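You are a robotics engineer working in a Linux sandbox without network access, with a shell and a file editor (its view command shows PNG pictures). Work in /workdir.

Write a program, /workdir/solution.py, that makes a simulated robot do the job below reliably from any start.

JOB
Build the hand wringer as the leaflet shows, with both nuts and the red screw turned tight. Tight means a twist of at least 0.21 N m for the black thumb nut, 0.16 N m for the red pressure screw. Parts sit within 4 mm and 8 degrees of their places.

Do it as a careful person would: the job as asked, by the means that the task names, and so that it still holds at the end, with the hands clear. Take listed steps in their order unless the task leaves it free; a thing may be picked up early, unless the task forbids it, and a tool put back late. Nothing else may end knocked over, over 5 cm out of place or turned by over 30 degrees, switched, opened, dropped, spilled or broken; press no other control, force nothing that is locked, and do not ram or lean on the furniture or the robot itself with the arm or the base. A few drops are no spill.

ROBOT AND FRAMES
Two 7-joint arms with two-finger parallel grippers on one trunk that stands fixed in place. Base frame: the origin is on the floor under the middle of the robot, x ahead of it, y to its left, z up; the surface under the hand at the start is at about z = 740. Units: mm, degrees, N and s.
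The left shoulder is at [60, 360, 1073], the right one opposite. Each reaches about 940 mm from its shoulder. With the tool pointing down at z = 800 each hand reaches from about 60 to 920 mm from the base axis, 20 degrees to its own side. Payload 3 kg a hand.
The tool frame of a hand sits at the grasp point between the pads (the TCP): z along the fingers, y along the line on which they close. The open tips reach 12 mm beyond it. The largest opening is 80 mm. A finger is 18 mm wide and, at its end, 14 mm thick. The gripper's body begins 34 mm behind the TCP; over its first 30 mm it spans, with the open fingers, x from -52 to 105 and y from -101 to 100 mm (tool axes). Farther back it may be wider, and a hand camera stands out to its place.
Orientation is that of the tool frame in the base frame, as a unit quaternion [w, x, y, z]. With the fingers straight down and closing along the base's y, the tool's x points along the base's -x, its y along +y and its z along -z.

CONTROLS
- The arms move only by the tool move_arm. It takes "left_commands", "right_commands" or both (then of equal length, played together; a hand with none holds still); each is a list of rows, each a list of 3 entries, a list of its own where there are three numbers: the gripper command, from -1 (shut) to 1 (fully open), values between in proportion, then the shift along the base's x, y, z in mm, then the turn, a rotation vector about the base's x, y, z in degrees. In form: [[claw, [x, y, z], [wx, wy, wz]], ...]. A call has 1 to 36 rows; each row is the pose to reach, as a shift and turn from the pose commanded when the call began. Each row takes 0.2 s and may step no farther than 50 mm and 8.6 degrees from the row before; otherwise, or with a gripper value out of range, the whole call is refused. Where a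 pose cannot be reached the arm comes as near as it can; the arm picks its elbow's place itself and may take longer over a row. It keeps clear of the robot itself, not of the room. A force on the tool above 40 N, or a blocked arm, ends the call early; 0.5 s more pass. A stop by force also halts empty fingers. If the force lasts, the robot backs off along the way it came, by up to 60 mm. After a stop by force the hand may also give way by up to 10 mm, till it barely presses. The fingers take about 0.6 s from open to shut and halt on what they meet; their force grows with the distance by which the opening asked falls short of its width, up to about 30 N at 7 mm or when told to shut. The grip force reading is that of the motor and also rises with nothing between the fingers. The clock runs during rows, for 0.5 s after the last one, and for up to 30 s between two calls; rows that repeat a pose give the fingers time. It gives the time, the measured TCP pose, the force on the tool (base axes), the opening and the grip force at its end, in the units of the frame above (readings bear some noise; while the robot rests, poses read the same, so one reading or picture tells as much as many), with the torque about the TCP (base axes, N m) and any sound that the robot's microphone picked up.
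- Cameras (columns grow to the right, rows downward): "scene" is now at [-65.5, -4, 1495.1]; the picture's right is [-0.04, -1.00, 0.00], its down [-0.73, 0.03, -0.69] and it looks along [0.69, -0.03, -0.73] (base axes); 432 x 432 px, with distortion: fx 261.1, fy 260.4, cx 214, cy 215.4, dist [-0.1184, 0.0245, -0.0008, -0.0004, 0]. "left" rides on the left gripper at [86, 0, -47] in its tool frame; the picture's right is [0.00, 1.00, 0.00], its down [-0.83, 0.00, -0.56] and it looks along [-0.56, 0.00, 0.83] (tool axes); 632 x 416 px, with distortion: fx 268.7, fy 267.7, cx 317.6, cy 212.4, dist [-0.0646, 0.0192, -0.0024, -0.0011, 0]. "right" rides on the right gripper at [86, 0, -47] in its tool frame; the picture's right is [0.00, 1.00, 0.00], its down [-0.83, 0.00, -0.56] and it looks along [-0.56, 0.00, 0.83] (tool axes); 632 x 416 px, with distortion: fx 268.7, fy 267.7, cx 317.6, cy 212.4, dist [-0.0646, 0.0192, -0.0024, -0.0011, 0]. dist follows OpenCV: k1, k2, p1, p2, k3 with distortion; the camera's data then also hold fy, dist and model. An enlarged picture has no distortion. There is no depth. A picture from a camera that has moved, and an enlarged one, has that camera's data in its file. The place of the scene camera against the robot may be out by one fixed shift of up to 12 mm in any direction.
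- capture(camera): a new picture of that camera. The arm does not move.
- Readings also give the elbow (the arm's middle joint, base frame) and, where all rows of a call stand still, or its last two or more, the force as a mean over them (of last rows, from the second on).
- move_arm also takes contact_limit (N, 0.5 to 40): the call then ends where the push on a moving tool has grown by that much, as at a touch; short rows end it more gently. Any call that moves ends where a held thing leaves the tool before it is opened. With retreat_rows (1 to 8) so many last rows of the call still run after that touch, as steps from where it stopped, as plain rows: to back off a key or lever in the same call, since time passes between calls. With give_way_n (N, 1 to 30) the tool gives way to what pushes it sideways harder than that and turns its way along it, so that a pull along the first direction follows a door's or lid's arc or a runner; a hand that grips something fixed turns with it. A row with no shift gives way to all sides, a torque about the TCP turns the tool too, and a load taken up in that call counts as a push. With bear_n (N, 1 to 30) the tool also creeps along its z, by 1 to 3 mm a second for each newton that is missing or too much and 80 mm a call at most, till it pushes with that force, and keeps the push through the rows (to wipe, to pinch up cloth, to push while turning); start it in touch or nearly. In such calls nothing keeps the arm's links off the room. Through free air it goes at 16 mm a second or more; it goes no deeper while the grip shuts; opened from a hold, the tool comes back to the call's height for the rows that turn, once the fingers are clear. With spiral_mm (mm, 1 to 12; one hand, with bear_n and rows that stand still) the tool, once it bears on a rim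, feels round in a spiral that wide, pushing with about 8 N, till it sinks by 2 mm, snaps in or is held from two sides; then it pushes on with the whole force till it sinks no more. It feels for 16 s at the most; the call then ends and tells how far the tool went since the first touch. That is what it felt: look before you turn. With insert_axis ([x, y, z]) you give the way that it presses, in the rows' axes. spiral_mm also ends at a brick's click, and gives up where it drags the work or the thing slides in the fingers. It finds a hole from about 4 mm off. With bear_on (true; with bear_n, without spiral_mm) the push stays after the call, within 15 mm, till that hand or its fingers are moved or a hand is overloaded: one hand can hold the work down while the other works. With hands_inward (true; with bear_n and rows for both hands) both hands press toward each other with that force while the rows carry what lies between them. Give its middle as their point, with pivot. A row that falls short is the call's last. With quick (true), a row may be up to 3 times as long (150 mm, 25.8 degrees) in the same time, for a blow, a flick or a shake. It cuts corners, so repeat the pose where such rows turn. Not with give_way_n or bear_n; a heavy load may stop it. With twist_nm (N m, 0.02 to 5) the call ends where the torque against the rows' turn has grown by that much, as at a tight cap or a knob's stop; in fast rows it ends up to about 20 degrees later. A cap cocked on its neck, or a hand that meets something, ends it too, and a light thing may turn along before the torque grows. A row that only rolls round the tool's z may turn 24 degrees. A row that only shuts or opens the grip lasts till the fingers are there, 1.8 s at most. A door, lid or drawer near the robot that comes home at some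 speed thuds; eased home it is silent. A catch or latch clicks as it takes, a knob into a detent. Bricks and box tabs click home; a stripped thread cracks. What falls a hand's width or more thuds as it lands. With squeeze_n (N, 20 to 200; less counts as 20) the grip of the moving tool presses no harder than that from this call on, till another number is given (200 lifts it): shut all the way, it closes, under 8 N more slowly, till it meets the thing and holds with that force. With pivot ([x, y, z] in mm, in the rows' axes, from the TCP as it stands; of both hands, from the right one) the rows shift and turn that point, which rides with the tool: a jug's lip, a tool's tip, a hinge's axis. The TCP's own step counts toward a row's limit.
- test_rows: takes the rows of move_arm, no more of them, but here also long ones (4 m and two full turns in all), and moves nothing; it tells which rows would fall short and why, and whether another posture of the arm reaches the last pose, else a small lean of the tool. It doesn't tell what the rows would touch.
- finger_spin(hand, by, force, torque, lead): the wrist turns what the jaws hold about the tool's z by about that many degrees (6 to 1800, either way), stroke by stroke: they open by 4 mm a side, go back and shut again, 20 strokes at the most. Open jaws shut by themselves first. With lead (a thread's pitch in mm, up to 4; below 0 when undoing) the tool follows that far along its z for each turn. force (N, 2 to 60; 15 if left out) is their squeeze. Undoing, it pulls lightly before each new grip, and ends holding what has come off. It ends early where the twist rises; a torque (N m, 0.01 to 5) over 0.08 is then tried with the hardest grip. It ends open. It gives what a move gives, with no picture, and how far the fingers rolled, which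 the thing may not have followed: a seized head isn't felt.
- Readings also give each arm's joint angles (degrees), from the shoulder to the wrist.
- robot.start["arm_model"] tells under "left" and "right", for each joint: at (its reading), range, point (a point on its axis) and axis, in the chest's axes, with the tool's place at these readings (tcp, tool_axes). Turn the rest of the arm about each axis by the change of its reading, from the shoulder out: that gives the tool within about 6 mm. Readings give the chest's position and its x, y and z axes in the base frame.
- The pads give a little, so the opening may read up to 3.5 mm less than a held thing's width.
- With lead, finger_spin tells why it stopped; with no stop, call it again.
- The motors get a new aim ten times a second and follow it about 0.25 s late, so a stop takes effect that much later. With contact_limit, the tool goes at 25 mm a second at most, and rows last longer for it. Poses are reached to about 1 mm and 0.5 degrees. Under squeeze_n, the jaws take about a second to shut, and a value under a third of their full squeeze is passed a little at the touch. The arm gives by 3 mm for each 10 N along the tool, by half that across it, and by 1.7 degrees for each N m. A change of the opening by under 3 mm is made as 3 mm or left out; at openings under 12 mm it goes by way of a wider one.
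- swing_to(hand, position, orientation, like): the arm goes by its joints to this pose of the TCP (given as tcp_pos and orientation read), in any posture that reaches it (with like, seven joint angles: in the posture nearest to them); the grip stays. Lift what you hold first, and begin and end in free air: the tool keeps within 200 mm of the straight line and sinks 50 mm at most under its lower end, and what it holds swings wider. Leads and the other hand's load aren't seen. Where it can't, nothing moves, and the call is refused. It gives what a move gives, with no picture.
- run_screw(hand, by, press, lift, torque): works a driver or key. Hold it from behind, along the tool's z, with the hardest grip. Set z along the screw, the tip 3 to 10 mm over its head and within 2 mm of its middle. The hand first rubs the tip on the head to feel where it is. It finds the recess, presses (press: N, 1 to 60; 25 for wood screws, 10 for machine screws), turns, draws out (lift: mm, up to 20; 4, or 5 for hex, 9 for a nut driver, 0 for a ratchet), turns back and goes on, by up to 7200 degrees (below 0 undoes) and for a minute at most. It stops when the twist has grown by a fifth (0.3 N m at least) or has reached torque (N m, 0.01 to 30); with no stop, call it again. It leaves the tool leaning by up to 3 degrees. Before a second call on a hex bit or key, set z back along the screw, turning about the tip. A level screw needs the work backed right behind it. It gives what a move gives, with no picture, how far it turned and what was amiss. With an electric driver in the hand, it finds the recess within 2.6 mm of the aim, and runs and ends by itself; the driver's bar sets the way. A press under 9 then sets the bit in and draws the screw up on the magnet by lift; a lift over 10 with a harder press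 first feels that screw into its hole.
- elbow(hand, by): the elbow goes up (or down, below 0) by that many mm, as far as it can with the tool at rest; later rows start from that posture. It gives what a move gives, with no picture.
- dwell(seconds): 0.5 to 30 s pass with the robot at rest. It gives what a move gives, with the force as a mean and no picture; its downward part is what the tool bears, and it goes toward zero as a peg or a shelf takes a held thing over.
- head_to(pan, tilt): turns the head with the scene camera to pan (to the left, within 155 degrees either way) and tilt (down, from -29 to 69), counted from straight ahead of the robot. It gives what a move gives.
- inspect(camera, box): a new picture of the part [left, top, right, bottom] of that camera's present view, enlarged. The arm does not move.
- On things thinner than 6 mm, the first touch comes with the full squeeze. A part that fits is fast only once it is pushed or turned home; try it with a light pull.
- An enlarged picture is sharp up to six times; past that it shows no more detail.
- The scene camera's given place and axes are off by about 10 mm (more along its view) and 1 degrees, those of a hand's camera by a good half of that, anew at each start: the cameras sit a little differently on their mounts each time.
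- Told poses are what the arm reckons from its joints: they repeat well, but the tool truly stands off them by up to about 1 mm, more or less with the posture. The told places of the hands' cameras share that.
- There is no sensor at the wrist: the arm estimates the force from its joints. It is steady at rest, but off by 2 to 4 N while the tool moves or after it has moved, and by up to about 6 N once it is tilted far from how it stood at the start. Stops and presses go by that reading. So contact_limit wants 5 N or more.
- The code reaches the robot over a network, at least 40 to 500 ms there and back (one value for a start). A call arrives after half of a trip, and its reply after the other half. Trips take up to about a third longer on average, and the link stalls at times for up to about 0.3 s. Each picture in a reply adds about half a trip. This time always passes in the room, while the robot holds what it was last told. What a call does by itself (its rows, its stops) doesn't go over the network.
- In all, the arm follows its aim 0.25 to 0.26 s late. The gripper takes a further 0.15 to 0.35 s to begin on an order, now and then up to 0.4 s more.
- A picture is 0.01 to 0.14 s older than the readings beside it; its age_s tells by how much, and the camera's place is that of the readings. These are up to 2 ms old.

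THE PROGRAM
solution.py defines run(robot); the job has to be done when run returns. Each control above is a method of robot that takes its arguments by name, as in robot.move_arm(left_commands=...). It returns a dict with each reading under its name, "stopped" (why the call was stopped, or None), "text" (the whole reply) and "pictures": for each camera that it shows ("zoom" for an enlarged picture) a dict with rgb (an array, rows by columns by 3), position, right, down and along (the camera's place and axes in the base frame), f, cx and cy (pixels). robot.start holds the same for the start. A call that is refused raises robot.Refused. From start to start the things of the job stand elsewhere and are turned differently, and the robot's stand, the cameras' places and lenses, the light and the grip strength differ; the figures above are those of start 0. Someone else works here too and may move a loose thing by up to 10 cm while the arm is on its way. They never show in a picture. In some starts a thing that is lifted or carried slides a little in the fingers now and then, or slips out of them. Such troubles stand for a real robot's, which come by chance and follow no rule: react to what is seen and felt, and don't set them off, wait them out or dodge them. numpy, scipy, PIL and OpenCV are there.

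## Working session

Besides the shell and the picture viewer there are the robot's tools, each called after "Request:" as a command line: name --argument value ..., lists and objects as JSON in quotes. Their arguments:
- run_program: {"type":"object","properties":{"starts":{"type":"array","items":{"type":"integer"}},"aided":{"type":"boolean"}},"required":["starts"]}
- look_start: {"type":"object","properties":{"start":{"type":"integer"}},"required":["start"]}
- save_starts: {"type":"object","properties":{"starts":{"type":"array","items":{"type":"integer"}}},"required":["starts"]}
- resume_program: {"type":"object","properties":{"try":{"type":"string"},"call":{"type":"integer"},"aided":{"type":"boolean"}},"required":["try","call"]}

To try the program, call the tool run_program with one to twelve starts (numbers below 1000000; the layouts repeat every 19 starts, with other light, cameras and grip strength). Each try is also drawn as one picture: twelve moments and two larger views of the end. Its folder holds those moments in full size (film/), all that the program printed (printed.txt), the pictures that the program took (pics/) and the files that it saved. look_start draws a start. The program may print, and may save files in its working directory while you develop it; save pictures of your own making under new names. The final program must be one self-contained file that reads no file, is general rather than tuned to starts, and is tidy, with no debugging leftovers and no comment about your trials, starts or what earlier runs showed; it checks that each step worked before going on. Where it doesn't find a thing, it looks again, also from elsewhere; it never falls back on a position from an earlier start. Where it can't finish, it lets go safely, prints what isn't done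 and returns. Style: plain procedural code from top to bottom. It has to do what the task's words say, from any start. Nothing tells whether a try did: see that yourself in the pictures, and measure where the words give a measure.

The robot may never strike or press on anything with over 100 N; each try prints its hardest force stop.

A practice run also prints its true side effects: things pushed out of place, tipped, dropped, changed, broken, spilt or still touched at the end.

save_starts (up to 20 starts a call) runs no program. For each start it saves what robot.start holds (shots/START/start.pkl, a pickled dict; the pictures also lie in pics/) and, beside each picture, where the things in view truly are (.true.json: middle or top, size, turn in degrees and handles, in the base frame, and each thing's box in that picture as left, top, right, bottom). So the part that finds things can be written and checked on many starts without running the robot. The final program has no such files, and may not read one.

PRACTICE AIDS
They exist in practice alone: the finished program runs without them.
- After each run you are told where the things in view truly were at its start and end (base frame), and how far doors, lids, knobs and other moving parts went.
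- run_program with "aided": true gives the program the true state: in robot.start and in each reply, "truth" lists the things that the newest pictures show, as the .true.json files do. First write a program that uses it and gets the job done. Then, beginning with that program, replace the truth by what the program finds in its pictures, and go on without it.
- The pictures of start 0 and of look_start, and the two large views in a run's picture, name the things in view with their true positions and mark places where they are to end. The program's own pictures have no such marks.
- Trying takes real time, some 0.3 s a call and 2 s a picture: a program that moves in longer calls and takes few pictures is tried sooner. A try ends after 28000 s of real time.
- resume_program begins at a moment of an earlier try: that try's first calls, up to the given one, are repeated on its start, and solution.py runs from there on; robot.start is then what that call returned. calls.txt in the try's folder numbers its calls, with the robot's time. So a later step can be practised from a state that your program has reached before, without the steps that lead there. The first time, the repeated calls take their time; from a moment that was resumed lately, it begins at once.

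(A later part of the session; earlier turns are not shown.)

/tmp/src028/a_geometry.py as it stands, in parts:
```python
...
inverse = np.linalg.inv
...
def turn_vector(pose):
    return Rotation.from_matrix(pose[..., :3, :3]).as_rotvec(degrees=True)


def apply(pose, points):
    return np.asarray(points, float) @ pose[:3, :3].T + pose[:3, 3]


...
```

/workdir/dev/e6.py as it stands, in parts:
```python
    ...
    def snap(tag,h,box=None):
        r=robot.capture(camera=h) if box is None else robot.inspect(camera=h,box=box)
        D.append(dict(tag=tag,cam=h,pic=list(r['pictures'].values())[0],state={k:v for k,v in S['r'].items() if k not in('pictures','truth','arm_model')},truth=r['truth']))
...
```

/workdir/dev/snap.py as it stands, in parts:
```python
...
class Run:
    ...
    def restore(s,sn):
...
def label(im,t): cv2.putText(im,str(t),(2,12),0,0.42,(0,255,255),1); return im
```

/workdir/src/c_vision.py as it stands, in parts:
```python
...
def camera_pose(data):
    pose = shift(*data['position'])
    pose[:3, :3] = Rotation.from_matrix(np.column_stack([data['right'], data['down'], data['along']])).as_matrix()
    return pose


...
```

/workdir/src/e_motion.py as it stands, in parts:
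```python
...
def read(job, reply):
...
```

```bash
cd /workdir && cat src/f_parts.py src/g_survey.py; cat dev/m1.py; ls runs 2>/dev/null | tail -3; ls
```

```text
# ---------------------------------------------------------------- how each part lies, is held and goes in

UPRIGHT, HALF_TURN, END_TO_END = np.eye(4), turn(180 * Z), turn(90 * Z) @ turn(90 * X)
ALL_ROUND = [turn(a * Z) for a in range(0, 360, 15)]


def grips(bases, width, tilts, depths, cost=0.0, rakes=()):
    """Ways to hold a part. Each base is a tool pose in the part's frame, which is then tilted about the line
    on which the fingers close and drawn back by a depth; the first depth is the best. Where room is short, the
    hand may come down off the middle by one of the rakes, and one finger draws the part in."""
    starts = [(7, 0), (4, 0)] + [(5, rake * side) for rake in rakes for side in (1, -1)]
    return [Record(pose=base @ turn(tilt * Y) @ shift(z=-depth), start=base @ turn(tilt * Y) @ shift(0, rake, -depth),
                   width=width, opening=min(80, width + 2 * (play + abs(rake))),
                   cost=cost + abs(depth - depths[0]) / 3 + norm(base[:2, 3]) / 15 + (play < 7) + abs(rake) / 8)
            for base, tilt, depth, (play, rake) in product(bases, tilts, depths, starts)]


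def across(height, places=(0, 15, -15, 30, -30), rolls=(0,), yaws=(90,)):
    """Bases for holding a long part from above, the fingers closing across it."""
    return [shift(0, y, height) @ turn(roll * Y) @ turn(yaw * Z) @ DOWN
            for y, roll, yaw in product(places, rolls, yaws)]


CRANK_GRIPS = grips(across(-55, (-195, -203), range(-30, 31, 10)), 17.6, [-30], (5,))


def kind(name, form, seats, stages, holds, **details):
    """seats: the places in the frame. stages: heights over the seat at which the part is lined up.
    rests, leans: the ways up it can lie by itself and against something. alike: turns that leave it as it is.
    axis: what it is round about. spread: how far its pose may be off a guess. rolls: how else it may be put in.
    cant: how far it may be tilted as it goes in. drop: how far above the seat it is let go.
    release: how much the fingers then open. host: the part that takes it.
    pitch, torque: its thread and the least twist that counts as tight."""
    usual = dict(rests=[UPRIGHT], leans=[], alike=[UPRIGHT, HALF_TURN], axis=None, spread=(6, 6, 3, 2, 0.15, 8),
                 rolls=[], cant=0, drop=0, release=12, host=None, pitch=0, torque=0)
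    return Record(name=name, shape=form, small=form.high[1] < 50, seats=seats, stages=stages, grips=holds,
                  **{**usual, **details})


def kit():
    """The parts in the leaflet's order."""
    small = dict(rests=[UPRIGHT, turn(90 * Y)], alike=ALL_ROUND, axis=Z, spread=(6, 12))
    steep, slight = [*range(-50, 51, 10), -65, 65, -80, 80, -90, 90], (0, 12, -12)
    ends, rakes = (1, -1), (11, 21)
    return [
        kind('drip gutter', gutter_shape(), [shift(z=11.2)], [17], grips(across(24), 56, slight, (-4, 0))),
        kind('crank roller', roller_shape(True), [shift(z=77.8)], [135, 60],
             grips(across(0, (0, -15, -30), [0, 4, -4, 8, -8, *range(-108, 109, 12)], (90, -90)), 42, [0], (3,)),
             rests=[turn(78 * Y), turn(-78 * Y)], alike=[UPRIGHT], axis=Y, spread=(6, 6, 3, 2, 12, 8),
             rolls=range(-80, 81, 20)),
        kind('apron board', apron_shape(), [shift(62 * end, 0, 85) for end in ends], [21],
             grips(across(9), 49.7, slight, (2.5, 5, 6.5)), release=5),
        kind('plain roller', roller_shape(False), [shift(z=119.8)], [93, 18],
             grips(across(0, rolls=(0, 10, -10, 20, -20)), 42, slight, (3,)), axis=Y, spread=(6, 6, 3, 2, 0.01, 8)),
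        kind('bearing block', block_shape(), [shift(0, -127 * end, 126) for end in ends], [104, 74],
             grips([shift(z=15) @ DOWN], 13.4, (0, 7.5, -7.5), (7,), 0, rakes)
             + grips([shift(z=12) @ DOWN], 13.4, range(-180, 180, 15), (5, 8), 2, rakes)
             + grips([shift(z=11) @ turn(90 * Z) @ DOWN], 41.6, range(-180, 180, 15), (5, 8), 2, rakes[:1]),
             rests=[UPRIGHT, turn(90 * X), turn(90 * Y)], leans=[turn(140 * X), turn(180 * X)],
             spread=(6, 12), drop=21),
        kind('red spring', spring_shape(), [shift(0, -127 * end, 145.8) for end in ends], [58],
             grips([shift(z=15) @ DOWN], 21.5, (8, -8, 0, 12, -12), (8,))
             + grips([shift(z=13) @ DOWN], 21.5, steep, (5, 8), 1, rakes)
             + grips([shift(z=12) @ END_TO_END], 24, [0], (5, 8), 15, rakes[:1]),
             **dict(small, alike=ALL_ROUND + [pose @ shift(z=24) @ turn(180 * Y) for pose in ALL_ROUND]),
             drop=5, cant=6),
        kind('pressure beam', beam_shape(), [shift(z=168.3)], [60, 31], grips(across(13), 42, slight, (-2, 1))),
        kind('top bar', bar_shape(), [shift(z=195.2)], [32], grips(across(16), 59, slight, (-4, -1))),
        kind('thumb nut', nut_shape(), [shift(22.3 * end, 127 * end, 211) for end in ends], [16],
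             grips([shift(z=9.5) @ DOWN], 27.5, steep, (5, 8), 0, rakes)
             + grips([shift(z=12.5) @ DOWN], 27.5, steep, (5, 8), 1.5, rakes)
             + grips([shift(z=z) @ DOWN for z in (5, 2.5)], 27.5, (135, 145, 155, -135, -145, -155), (5, 8), 3, rakes)
             + grips([shift(z=7.5) @ END_TO_END], 14.8, [0], (5, 8), 15, rakes[:1]),
             **small, leans=[turn(180 * Y)], drop=6.5, pitch=1, torque=0.21),
        kind('pressure screw', screw_shape(), [shift(z=182.5)], [41],
             grips([shift(z=55) @ DOWN], 39, range(-135, 136, 15), (3, 7), 0, rakes[:1])
             + grips([shift(z=49) @ DOWN], 39, (75, 90, 105, -75, -90, -105), (3, 7), 2, rakes[:1])
             + grips([shift(0, y, 55) @ END_TO_END for y in (0, 6, -6, 11, -11)], 16, [0], (18,), 2, rakes),
             **dict(small, rests=[turn(72 * Y)]), leans=[turn(a * Y) for a in (0, 90, 135, 180)],
             drop=8, host='top bar', pitch=2, torque=0.16)]


def nearest(part, goal):
    """The pose that is as good as the goal and closest to how the part is turned now."""
    goal = min((goal @ same for same in part.alike), key=lambda pose: norm(pose[:3, :3] - part.pose[:3, :3]))
    if part.axis is not None:
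        goal = goal @ turn(part.axis * dot(part.axis, turn_vector(inverse(goal) @ part.pose)))
    return goal


def misfit(part, goal):
    """How far a part is from a goal, in mm and in degrees."""
    goal, centre = nearest(part, goal), part.shape.solids[0].corners.mean(0)
    return norm(apply(part.pose, centre) - apply(goal, centre)), norm(turn_vector(inverse(goal) @ part.pose))


def seated(part, goal, slack=0.0):
    """Whether a part is seen in its place. It cannot have sunk into its seat, so a low reading is excused."""
    off, turned = min(misfit(part, goal), misfit(part, shift(z=-1.5) @ goal))
    return off < 3.3 + slack and turned < 6.5 + slack


def rest_on_seat(job, part):
    """Corrects the height of a seated part, which is known better than it can be seen."""
    part.pose = shift(z=nearest(part, job.frame.pose @ part.seat)[2, 3] - part.pose[2, 3]) @ part.pose


# ---------------------------------------------------------------- getting to know the table

SURE = 0.45
NEAR = (6, 4, 2.5, 1.5, 1)


def set_up(robot):
    job = Record(robot=robot, kit=kit())
    job.arms = [Record(name=name, side=side, shoulder=np.array([60, 360 * side, 1073]), opening=80, held=None,
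                       usual_joints=list(robot.start[name + '_joint angles']), balked=[],
                       park=shift(400, 480 * side, 1100) @ turn(-60 * side * Z) @ DOWN)
                for name, side in (('left', 1), ('right', -1))]
    read(job, robot.start)
    cameras = {name: Record(name=name, arm=None, lens=data, place=None, mount=np.eye(4), gain=rough_gain(data['rgb']))
               for name, data in robot.start['pictures'].items()}
    job.scene = cameras['scene']
    for arm in job.arms:
        arm.camera = cameras[arm.name]
        arm.camera.arm, arm.camera.place = arm, inverse(arm.tool) @ camera_pose(arm.camera.lens)
    job.frame, job.board = Record(shape=frame_shape(), pose=None), Record(shape=board_shape(), pose=None)
    job.leaflet = Record(shape=leaflet_shape(800), pose=None)
    holder = kind('screw holder', holder_shape(), [None], [], [], spread=(6, 6, 3, 2, 2, 12))
    job.parts = [Record(**vars(sort), pose=None, homes=[], seat=None)
                 for sort in job.kit + [holder] for _ in sort.seats]
    job.bodies = [job.frame, job.board, job.leaflet] + job.parts
    return job


def turn_head(job, pan, tilt):
    order(job, 'head_to', pan=float(pan), tilt=float(tilt))
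    job.scene.place = camera_pose(order(job, 'capture', camera='scene')['pictures']['scene'])


def find_frame(job):
    """Finds the frame roughly with the scene camera and turns the head to it."""
    frame, floor = job.frame, TABLE_HEIGHT + BOARD_HEIGHT
    for pan in (0, 30, -30):
        turn_head(job, pan, 47)
        centre = apply(turn(pan * Z), (590, 0, floor))
        picture = photograph(job, job.scene, centre[None], 420)
        best = 0.4, None
        for _, pose in guesses([picture], shape(frame.shape.solids[:2]), UPRIGHT, centre, 300, floor + 4, 3):
            frame.pose = pose
            fit([picture], [frame], [], [freedom([frame], (15, 15, 10, 1, 1, 3))], (14, 9, 5, 3))
            score = support([picture], frame, [])
            if score > best[0]:
                best = score, frame.pose
        frame.pose = best[1]
        if frame.pose is not None:
            balance_white(job, job.scene, [picture])
            label = frame.shape.solids[1].corners * (1, 0.8, 1) * 0.5 + frame.shape.solids[1].corners.mean(0) * 0.5
            ways_round = (frame.pose, frame.pose @ HALF_TURN)
            labels = np.array([project(picture, apply(pose, label)) for pose in ways_round])
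            frame.pose = ways_round[sample(picture.rgb, labels)[..., 0].sum(1).argmax()]
            frame.pose = job.board.pose = shift(*frame.pose[:2, 3], floor) @ turn(turn_vector(frame.pose)[2] * Z)
            job.leaflet.pose = frame.pose @ shift(120, 0, -BOARD_HEIGHT)
            return
    raise Unfinished('the frame was not found')


def survey(job, arm, target, radius, views):
    target, pictures = apply(job.frame.pose, target), []
    for distance, heading, slant in views:
        if travel(job, arm, viewpoint(arm, target, distance, heading * arm.side, slant)):
            pictures.append(photograph(job, arm.camera, target[None], radius))
    if len(pictures) < 2:
        raise Unfinished('the table could not be looked over')
    return pictures


def survey_board(job, arm):
    target = job.board.shape.middle + 340 * arm.side * Y
    return survey(job, arm, target, 260, [(400, 0, 28), (400, -90, 15), (380, -170, 20)])


def survey_frame(job, arm):
    return survey(job, arm, (-40, 0, 90), 170, [(380, -150, 35), (360, -70, 45), (380, 15, 30)])


def calibrate(job, views):
    """Finds the frame exactly, and how each camera truly sits on its mount."""
    frame, board = job.frame, job.board
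    for arm, pictures in zip(job.arms, views):
        balance_white(job, arm.camera, pictures)
        freedoms = [freedom([frame, board], (15, 15, 1, 0.05, 0.05, 2)), freedom(pictures, (8, 0.7))]
        fit(pictures, [frame], [frame, board], freedoms, (30, 18, 10, 6, 3))
    everything = sum(views, [])
    freedoms = [freedom([frame, board], (5, 5, 1, 0.05, 0.05, 1))]
    freedoms += [freedom(pictures, (4, 0.4)) for pictures in views]
    freedoms += [freedom([picture], (0.4, 0.06)) for picture in everything]
    fit(everything, [frame, board], [frame, board], freedoms, (3, 2, 1.5))
    for arm, pictures in zip(job.arms, views):
        errors = np.array([inverse(picture.told) @ picture.pose for picture in pictures])
        arm.camera.mount = twist(np.r_[errors[:, :3, 3].mean(0), turn_vector(errors).mean(0)])


def calibrate_scene(job):
    pictures = [photograph(job, job.scene, corners(body), 40) for body in (job.frame, job.board)]
    fit(pictures, [job.frame], known(job), [freedom(pictures, (10, 1))], (40, 25, 14, 8))
    fit(pictures, [job.frame, job.board], known(job), [freedom(pictures, (10, 1))], (8, 5, 3, 2))
    job.scene.mount = inverse(pictures[0].told) @ pictures[0].pose


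def find_leaflet(job, arm):
    """Looks behind the arm's half of the board for the leaning plane on which two pictures show the same print.
    Until it is found, the whole back of the board counts as blocked."""
    pictures = []
    for y in (220, 400):
        target = apply(job.frame.pose, (230, y * arm.side, 120))
        if not travel(job, arm, viewpoint(arm, target, 400, 0, 55)):
            return False
        pictures.append(photograph(job, arm.camera, target[None], 400))
    sideways, up = np.meshgrid(np.arange(-450, 451, 5), np.arange(10, 270, 5))
    grid = np.dstack([up * 0.5, sideways, up * 0.866])
    greys = [np.log(picture.levels[1][..., 0] + 20) for picture in pictures]
    best = 0.5, None
    for x, yaw in product(range(110, 300, 5), range(-20, 21, 2)):
        pose = job.frame.pose @ shift(x, 310 * arm.side, -BOARD_HEIGHT) @ turn(yaw * Z)
        pixels = [project(picture, apply(pose, grid)) for picture in pictures]
        a, b = (image - cv2.blur(image, (7, 7)) for image in map(sample, greys, np.divide(pixels, 2)))
        shown = np.all(list(map(in_picture, pictures, pixels)), 0)
        agreement = shown * 2 * a * b / (cv2.blur(a * a + b * b, (7, 7)) + 0.005)
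        agreement = ndimage.uniform_filter1d(agreement.mean(0), 84, mode='constant')
        if agreement.max() > best[0]:
            best = agreement.max(), pose @ shift(y=sideways[0, agreement.argmax()])
    if best[1] is not None:
        job.leaflet.shape, job.leaflet.pose = leaflet_shape(235), best[1]
    return best[1] is not None


def take_stock(job, pictures):
    """Searches both halves of the board for the parts whose places are not known, the big ones first."""
    centres = [apply(job.frame.pose, job.board.shape.middle + 270 * side * Y) for side in (1, -1)]
    floor = job.frame.pose[2, 3]
    for part in 2 * sorted(job.parts, key=lambda part: -np.prod((part.shape.high - part.shape.low)[:2])):
        if part.pose is None:
            score, pose = best_of(search(pictures, part, known(job), centre, 330, floor) for centre in centres)
            part.pose = pose if score > SURE + 0.05 else None


def get_to_know(job):
    for arm in job.arms:
        slide(job, arm, arm.park, 45)
    find_frame(job)
    views = [(survey_board(job, arm), survey_frame(job, arm)) for arm in job.arms]
    calibrate(job, [board + frame for board, frame in views])
    if not find_leaflet(job, job.arms[1]):
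        find_leaflet(job, job.arms[0])
    take_stock(job, views[0][0] + views[1][0])
    for arm in job.arms:
        travel(job, arm, arm.park)
    calibrate_scene(job)


exec(open('/workdir/dev/k1.py').read().split("if sys.argv[0]")[0])
R=records('/workdir/runs/'+sys.argv[1])
for i in range(int(sys.argv[2]),int(sys.argv[3])+1):
    name,k,r=R[i]; h=k.get('hand') or ('left' if 'left_commands' in k else 'right' if 'right_commands' in k else None)
    if h is None: continue
    rows=k.get(h+'_commands')
    print(i,r['time_s'],name[:4],(len(rows),round(rows[-1][0]*40+40),round(rows[-1][2][2])) if rows else r.get('fingers rolled'),r[h+'_tcp_pos'],r[h+'_joint angles'][6],'F',r[h+'_contact_force'],'M',r[h+'_moment'],r[h+'_opening'],r[h+'_grip_force'])
029_start309
029_start310
029_start311
dev
mont.py
pics
runs
shots
solution.py
src
start0
```

```bash
cd /workdir && python3 dev/m1.py 029_start300 564 585; python3 dev/m1.py 029_start300 1003 1019; ls runs/029_start300 runs/029_start300/film; ls runs/029_start300/pics | wc -l; cat dev/snap.py
```

```text
564 1080.9 move (18, 80, 80) [579.7, -206.9, 870.1] -164.4 F [-0.7, -1.0, -1.3] M [-0.03, -0.11, 0.27] 79.6 0.1
565 1082.1 move (2, 80, 0) [580.0, -206.9, 855.3] -164.3 F [-1.5, -0.1, -0.2] M [-0.06, -0.11, 0.43] 79.6 0.0
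567 1091.6 move (20, 60, -109) [533.9, -203.5, 939.3] -52.5 F [-0.5, -4.2, -0.9] M [0.22, -0.05, 0.25] 59.7 0.0
568 1092.8 move (3, 60, 0) [534.3, -201.9, 929.2] -51.6 F [-0.2, -3.0, -0.3] M [0.15, -0.09, 0.24] 59.7 0.0
569 1097.9 move (12, 60, 0) [534.1, -203.0, 818.7] -50.2 F [-0.6, 0.4, 2.1] M [-0.26, -0.04, 0.23] 59.7 0.0
571 1102.8 move (20, 60, 0) [532.1, -204.4, 764.0] -51.3 F [-0.1, -0.9, 0.5] M [-0.01, -0.05, 0.2] 59.7 0.1
572 1104.7 move (1, 0, 0) [531.6, -204.5, 764.1] -51.2 F [-0.3, -0.2, -0.7] M [-0.04, -0.07, 0.24] 27.2 28.0
573 1106.7 move (11, 0, 0) [531.8, -207.3, 780.5] -51.2 F [1.4, -1.9, -7.3] M [0.27, 0.01, 0.07] 27.2 27.5
574 1108.3 move (1, 60, 0) [532.0, -207.1, 780.9] -51.1 F [0.9, -1.3, -1.5] M [0.06, -0.01, 0.06] 59.3 0.0
575 1110.3 move (7, 60, 0) [532.2, -207.4, 837.2] -51.4 F [-0.5, -1.3, -0.2] M [0.04, 0.07, 0.29] 59.3 0.1
577 1115.8 move (20, 80, 69) [559.1, -231.1, 873.8] -136.0 F [-1.0, -1.6, -0.1] M [0.1, -0.07, 0.21] 80.0 0.0
579 1119.8 move (13, 80, -60) [521.2, -267.8, 861.2] -120.6 F [-2.1, -2.4, 1.7] M [0.06, -0.02, 0.18] 80.0 0.1
581 1126.4 move (20, 80, -99) [549.8, -229.8, 921.1] 22.5 F [-1.2, -1.3, 0.8] M [0.02, -0.02, 0.09] 80.0 0.1
582 1128.4 move (6, 80, -11) [552.1, -224.6, 877.7] 34.7 F [0.0, -1.0, -0.3] M [0.03, 0.11, 0.34] 80.0 0.0
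584 1135.1 move (20, 80, 98) [400.1, -480.5, 1099.9] -68.9 F [2.1, -2.4, -1.7] M [0.12, 0.17, 0.16] 80.0 0.0
585 1136.3 elbo None [400.5, -479.9, 1100.2] -75.3 F [1.9, -2.2, -1.0] M [0.07, 0.24, 0.23] 80.0 0.1
1004 2054.7 move (13, 80, -59) [823.2, 654.8, 893.2] -78.4 F [0.6, 0.0, 0.3] M [0.02, 0.12, 0.01] 79.4 0.1
1006 2059.8 move (15, 80, 60) [876.3, 609.1, 834.6] -6.4 F [-0.1, 0.7, 0.0] M [-0.13, 0.14, -0.1] 79.4 0.1
1007 2061.0 elbo None [876.2, 609.7, 834.8] -1.0 F [0.4, 0.1, -0.8] M [-0.1, 0.09, -0.01] 79.4 0.0
1009 2064.6 move (12, 80, -40) [818.8, 672.3, 870.7] -56.6 F [1.3, -1.5, 0.0] M [0.08, 0.23, 0.09] 79.4 0.0
1010 2065.6 elbo None [818.9, 672.2, 870.7] -56.6 F [1.4, -1.4, 0.0] M [0.08, 0.23, 0.08] 79.4 0.0
1012 2070.6 move (17, 80, 80) [870.7, 532.9, 871.0] 48.7 F [0.1, -0.7, 0.0] M [0.13, 0.02, -0.01] 79.4 0.0
1013 2073.6 move (12, 80, 0) [867.9, 533.3, 1131.9] 44.5 F [0.9, -0.7, -0.8] M [0.08, 0.07, -0.04] 79.4 0.0
1014 2077.0 swin None [539.5, 330.2, 1179.9] 3.9 F [1.1, -0.2, 0.6] M [0.02, 0.06, -0.04] 79.4 0.0
1015 2080.1 move (13, 80, 59) [867.3, 522.3, 874.3] 60.4 F [-2.7, -2.4, 1.1] M [0.09, -0.22, -0.31] 79.4 0.0
1016 2085.6 move (20, 80, -116) [399.5, 479.3, 1100.9] -73.2 F [0.2, -0.2, -1.4] M [0.1, -0.06, -0.06] 79.4 0.2
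1017 2086.5 elbo None [399.8, 479.3, 1100.9] -73.2 F [0.2, -0.3, -1.4] M [0.09, -0.05, -0.07] 79.4 0.1
1018 2087.9 move (3, 80, 0) [400.3, -480.0, 1099.9] -71.1 F [0.7, -1.3, -2.0] M [-0.09, 0.16, 0.06] 79.4 0.0
1019 2088.8 elbo None [400.3, -480.0, 1099.9] -71.1 F [0.6, -1.3, -2.1] M [-0.09, 0.15, 0.05] 79.4 0.0
runs/029_start300:
calls.txt
film
film.png
log.txt
pics
printed.txt
rec.pkl
snaps.pkl
solution.py

runs/029_start300/film:
00_0s.png
01_44s.png
02_132s.png
03_187s.png
04_295s.png
05_467s.png
06_731s.png
07_974s.png
08_1232s.png
09_1442s.png
10_1784s.png
11_2089s.png
740
exec(open('/workdir/dev/k1.py').read().split("if sys.argv[0]")[0])
import os
class Run:
    def __init__(s,name):
        s.name=name; s.d='/workdir/runs/'+name; s.R=records(s.d); s.S=pickle.load(open(s.d+'/snaps.pkl','rb'))
        files=[x for x in sorted(glob.glob(s.d+'/pics/*.png'),key=lambda x:int(os.path.basename(x).split('_')[0])) if 'zoom' in x]
        s.files=dict(zip([i for i,r in enumerate(s.R) if r[0]=='inspect'],files))
        st=s.R[0][2]
        for p in st['pictures'].values(): p['rgb']=cv2.imdecode(p['rgb'],1) if p['rgb'].ndim<3 else p['rgb']
        s.job=set_up(Record(start=st))
    def restore(s,sn):
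        job=s.job
        for b,p in zip(job.bodies,sn['poses']): b.pose=p
        for b,p in zip(job.parts,sn['seats']): b.seat=p
        job.leaflet.shape=leaflet_shape(sn['leaf'])
        for a,v in zip(job.arms,sn['arms']):
            vars(a).update(v); a.held=None if v['held'] is None else job.bodies[v['held']]
        for c,v in zip((job.scene,job.arms[0].camera,job.arms[1].camera),sn['cams']): c.mount,c.gain,c.place=v
        return job,job.bodies[sn['part']],job.arms[sn['arm']=='right']
    def at(s,n,tag=None): return [x for x in s.S if x['n']<=n and tag in(None,x['tag'])][-1]
    def picture(s,i):
        job=s.job; cam=dict(scene=job.scene,left=job.arms[0].camera,right=job.arms[1].camera)[s.R[i][1]['camera']]
        for j in range(max(0,i-6),i+1): read(job,s.R[j][2])
        robot=[b for a in job.arms for b in hand_bodies(a.tool,a.gap)+[Record(shape=FOREARM,pose=forearm_now(a))]]
        p=make_picture(loadpic(s.files[i]),cam.mount,cam.gain,robot); p.cam=cam.name; p.n=i; return p
    def pictures(s,sn,most=9):
        nxt=min([x['n'] for x in s.S if x['n']>sn['n']]+[1e9])
        return [s.picture(i) for i in sorted(s.files) if sn['n']<i<=nxt][:most]
    def rel(s,T): return vec(inverse(s.job.frame.pose)@T).round(1)
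def crop(p,part,bodies,size=200,targets=None,pad=1.7):
    u=project(p,corners(part)); c=(u.min(0)+u.max(0))/2; h=np.ptp(u,axis=0).max()*pad/2; sc=size/2/h
    im=draw(p,[part] if targets is None else targets,bodies,sc); return cv2.getRectSubPix(im,(size,size),tuple(map(float,(c+.5)*sc)))
def label(im,t): cv2.putText(im,str(t),(2,12),0,0.42,(0,255,255),1); return im
```

View /workdir/runs/029_start300/film.png

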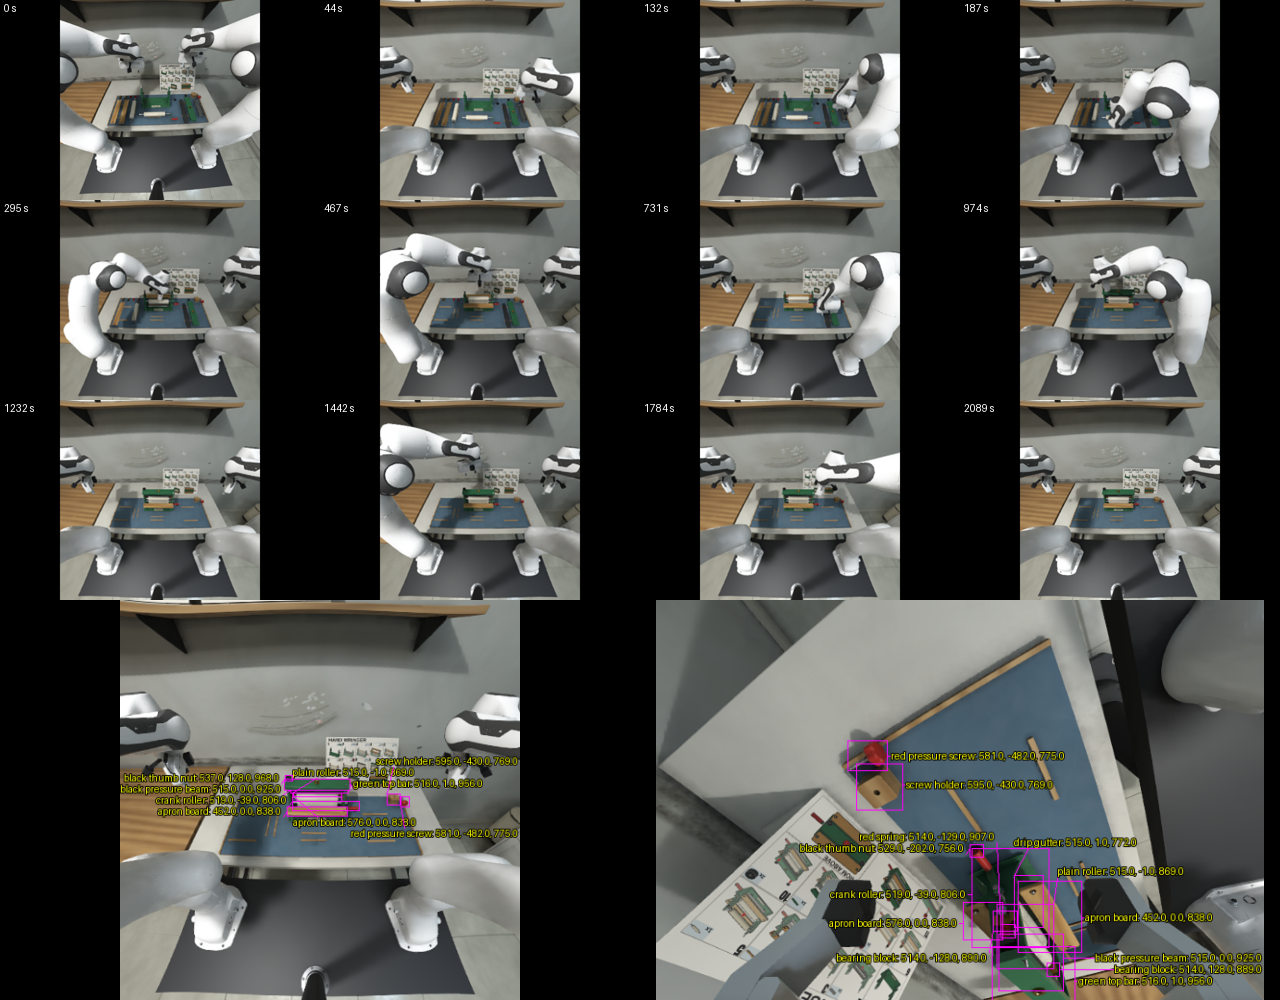

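```bash
cd /workdir && cat dev/k1.py | head -40; cat > dev/q1.py <<'E'
exec(open('/workdir/dev/snap.py').read())
r=Run('029_start300')
import json
ks=[k for k in sorted(r.files) if 1000<=k<=1013]
ims=[]
for k in ks:
    im=cv2.imread(r.files[k])[...,::-1].copy(); im=cv2.resize(im,(632,416)); ims.append(label(im,k))
st=r.R[0][2]['pictures']['scene']['rgb']
ims.append(cv2.resize(st,(632,416)))
print(ks)
rows=[np.hstack(ims[i:i+2]) if i+1<len(ims) else np.hstack([ims[i],ims[i]*0]) for i in range(0,len(ims),2)]
cv2.imwrite('/tmp/a.png',np.vstack(rows)[...,::-1])
E
OMP_NUM_THREADS=1 python3 dev/q1.py
```

```text
exec(open('/workdir/dev/lib.py').read())
def records(d):
    out=[]; f=open(d+'/rec.pkl','rb')
    try:
        while True: out.append(pickle.load(f))
    except EOFError: return out
def fk(model,q,chest):
    T=shift(*chest); pts=[]; axs=[]
    J=[dict(point=p,axis=a,at=t) for p,a,t in zip(model['point'],model['axis'],model['at'])]
    for j,a in zip(J,q):
        pts.append(apply(T,j['point'])); axs.append(T[:3,:3]@j['axis']); T=T@turn_about(np.array(j['point'],float),np.array(j['axis'])*(a-j['at']))
    return np.array(pts),np.array(axs)
def samples(pat):
  D=[]
  for d in sorted(glob.glob(pat)):
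    R=records(d); job=Record(arms=[Record(name=n,side=s,shoulder=np.array([60,360*s,1073]),held=None) for n,s in (('left',1),('right',-1))])
    for l in open(d+'/log.txt'):
        if 'POSE' in l and 'True' in l:
            n,k,r=R[int(l.split('#')[1].split()[0])]; read(job,r); arm=job.arms['right' in l]
            D.append((d[-2:],Record(**vars(arm)),*fk(R[0][2]['arm_model'][arm.name],arm.joints,(0,0,1073))))
  return D
if sys.argv[0].endswith('k1.py'):
  D=samples(sys.argv[1])
  print('now vs fk',max(norm(forearm_now(a)[:3,3]-P[5]) for d,a,P,A in D),max(angle(forearm_now(a)[:3,0],a.side*A[4]) for d,a,P,A in D),max(angle(forearm_now(a)[:3,1],-a.side*A[5]) for d,a,P,A in D))
  for BLEND in (0,.1,.2,.6,.4):
    E=[norm(posture(a,a.tool[None])[0][0][:3,3]-P[5]) for d,a,P,A in D]; print(BLEND,np.percentile(E,[50,80,90,95,100]))
  for (d,a,P,A),e in zip(D,E):
    if e>15 or abs(a.joints[2])>60: print(d,a.name[0],a.tool[:3,3].round(),a.tool[:3,2].round(2),a.joints.round(),round(e),posture(a,a.tool[None])[1].round(1))
[1003, 1005, 1008, 1011]
```

View /tmp/a.png

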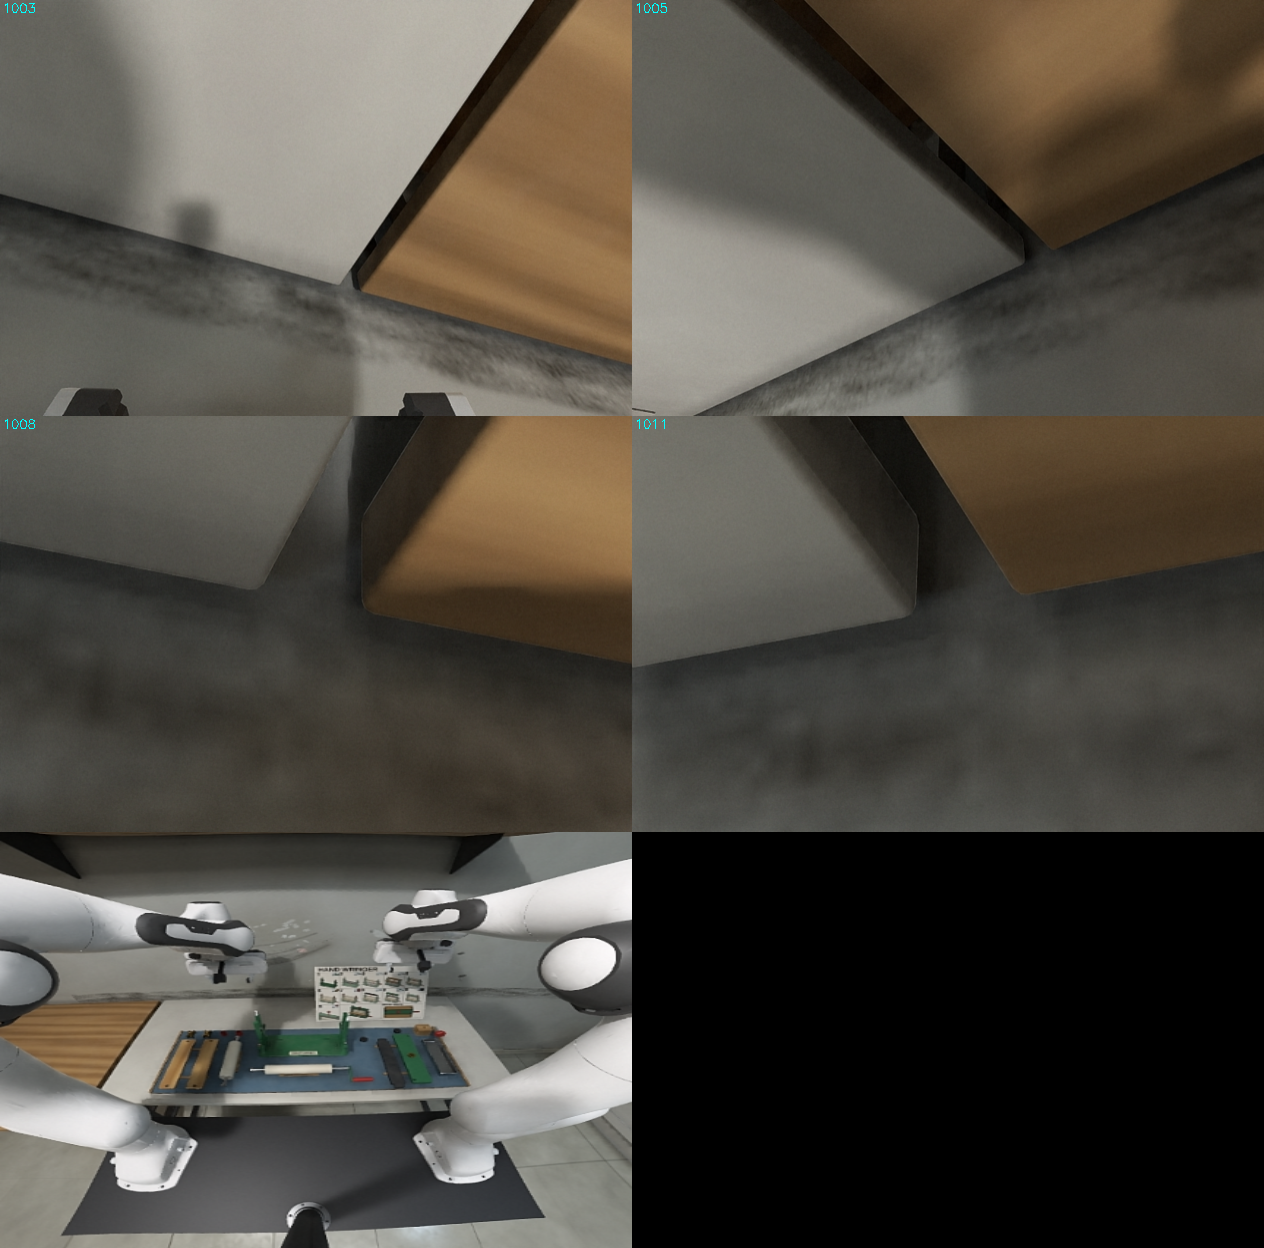

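```bash
cd /workdir && ls runs | grep -E "^02[469]" | tr '\n' ' '; cat > dev/q2.py <<'E'
exec(open('/workdir/dev/snap.py').read())
seen={}
for d in sorted(glob.glob('/workdir/runs/02[0-9]_start*'),reverse=True):
    n=os.path.basename(d)
    try: s=int(n.split('start')[1])
    except: continue
    if s%19 in seen or not os.path.exists(d+'/snaps.pkl'): continue
    try:
        r=Run(n); r.restore(r.S[0])
    except Exception as e: print(n,e); continue
    if r.R[0][2]['time_s']>1: continue
    data=r.R[0][2]['pictures']['scene']
    F=r.job.frame.pose
    xs,ys=np.meshgrid(np.arange(700,-400,-5.),np.arange(900,-900,-5.),indexing='ij')
    P=apply(F,np.dstack([xs,ys,xs*0-9]).reshape(-1,3))
    L=apply(inverse(camera_pose(data)),P); fl=L[:,:2]/L[:,2:]; sq=(fl**2).sum(1)[:,None]
    px=(fl*(1+data['dist'][0]*sq+data['dist'][1]*sq**2)*data['f']+(data['cx'],data['cy'])).reshape(*xs.shape,2).astype(np.float32)
    im=cv2.remap(data['rgb'],px[...,0],px[...,1],cv2.INTER_LINEAR)
    for x in (300,400): im[(700-x)//5,::3]=(255,0,0)
    label(im,f'{s%19} {F[0,3]:.0f} {F[1,3]:.0f} {turn_vector(F)[2]:.0f}')
    seen[s%19]=im
ims=[seen[k] for k in sorted(seen)]
while len(ims)%4: ims.append(ims[0]*0)
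cv2.imwrite('/tmp/a.png',np.vstack([np.hstack(ims[i:i+4]) for i in range(0,len(ims),4)])[...,::-1])
E
OMP_NUM_THREADS=1 python3 dev/q2.py
```

```text
024_start200 024_start201 024_start202 024_start203 024_start204 024_start205 024_start206 024_start207 024_start208 024_start209 024_start210 024_start216 026_start200 026_start208 026_start212 026_start213 026_start214 026_start215 026_start216 026_start217 026_start218 026_start223 026_start235 026_start24 029_start300 029_start301 029_start302 029_start303 029_start304 029_start305 029_start306 029_start307 029_start308 029_start309 029_start310 029_start311 027_start218 'scene'
```

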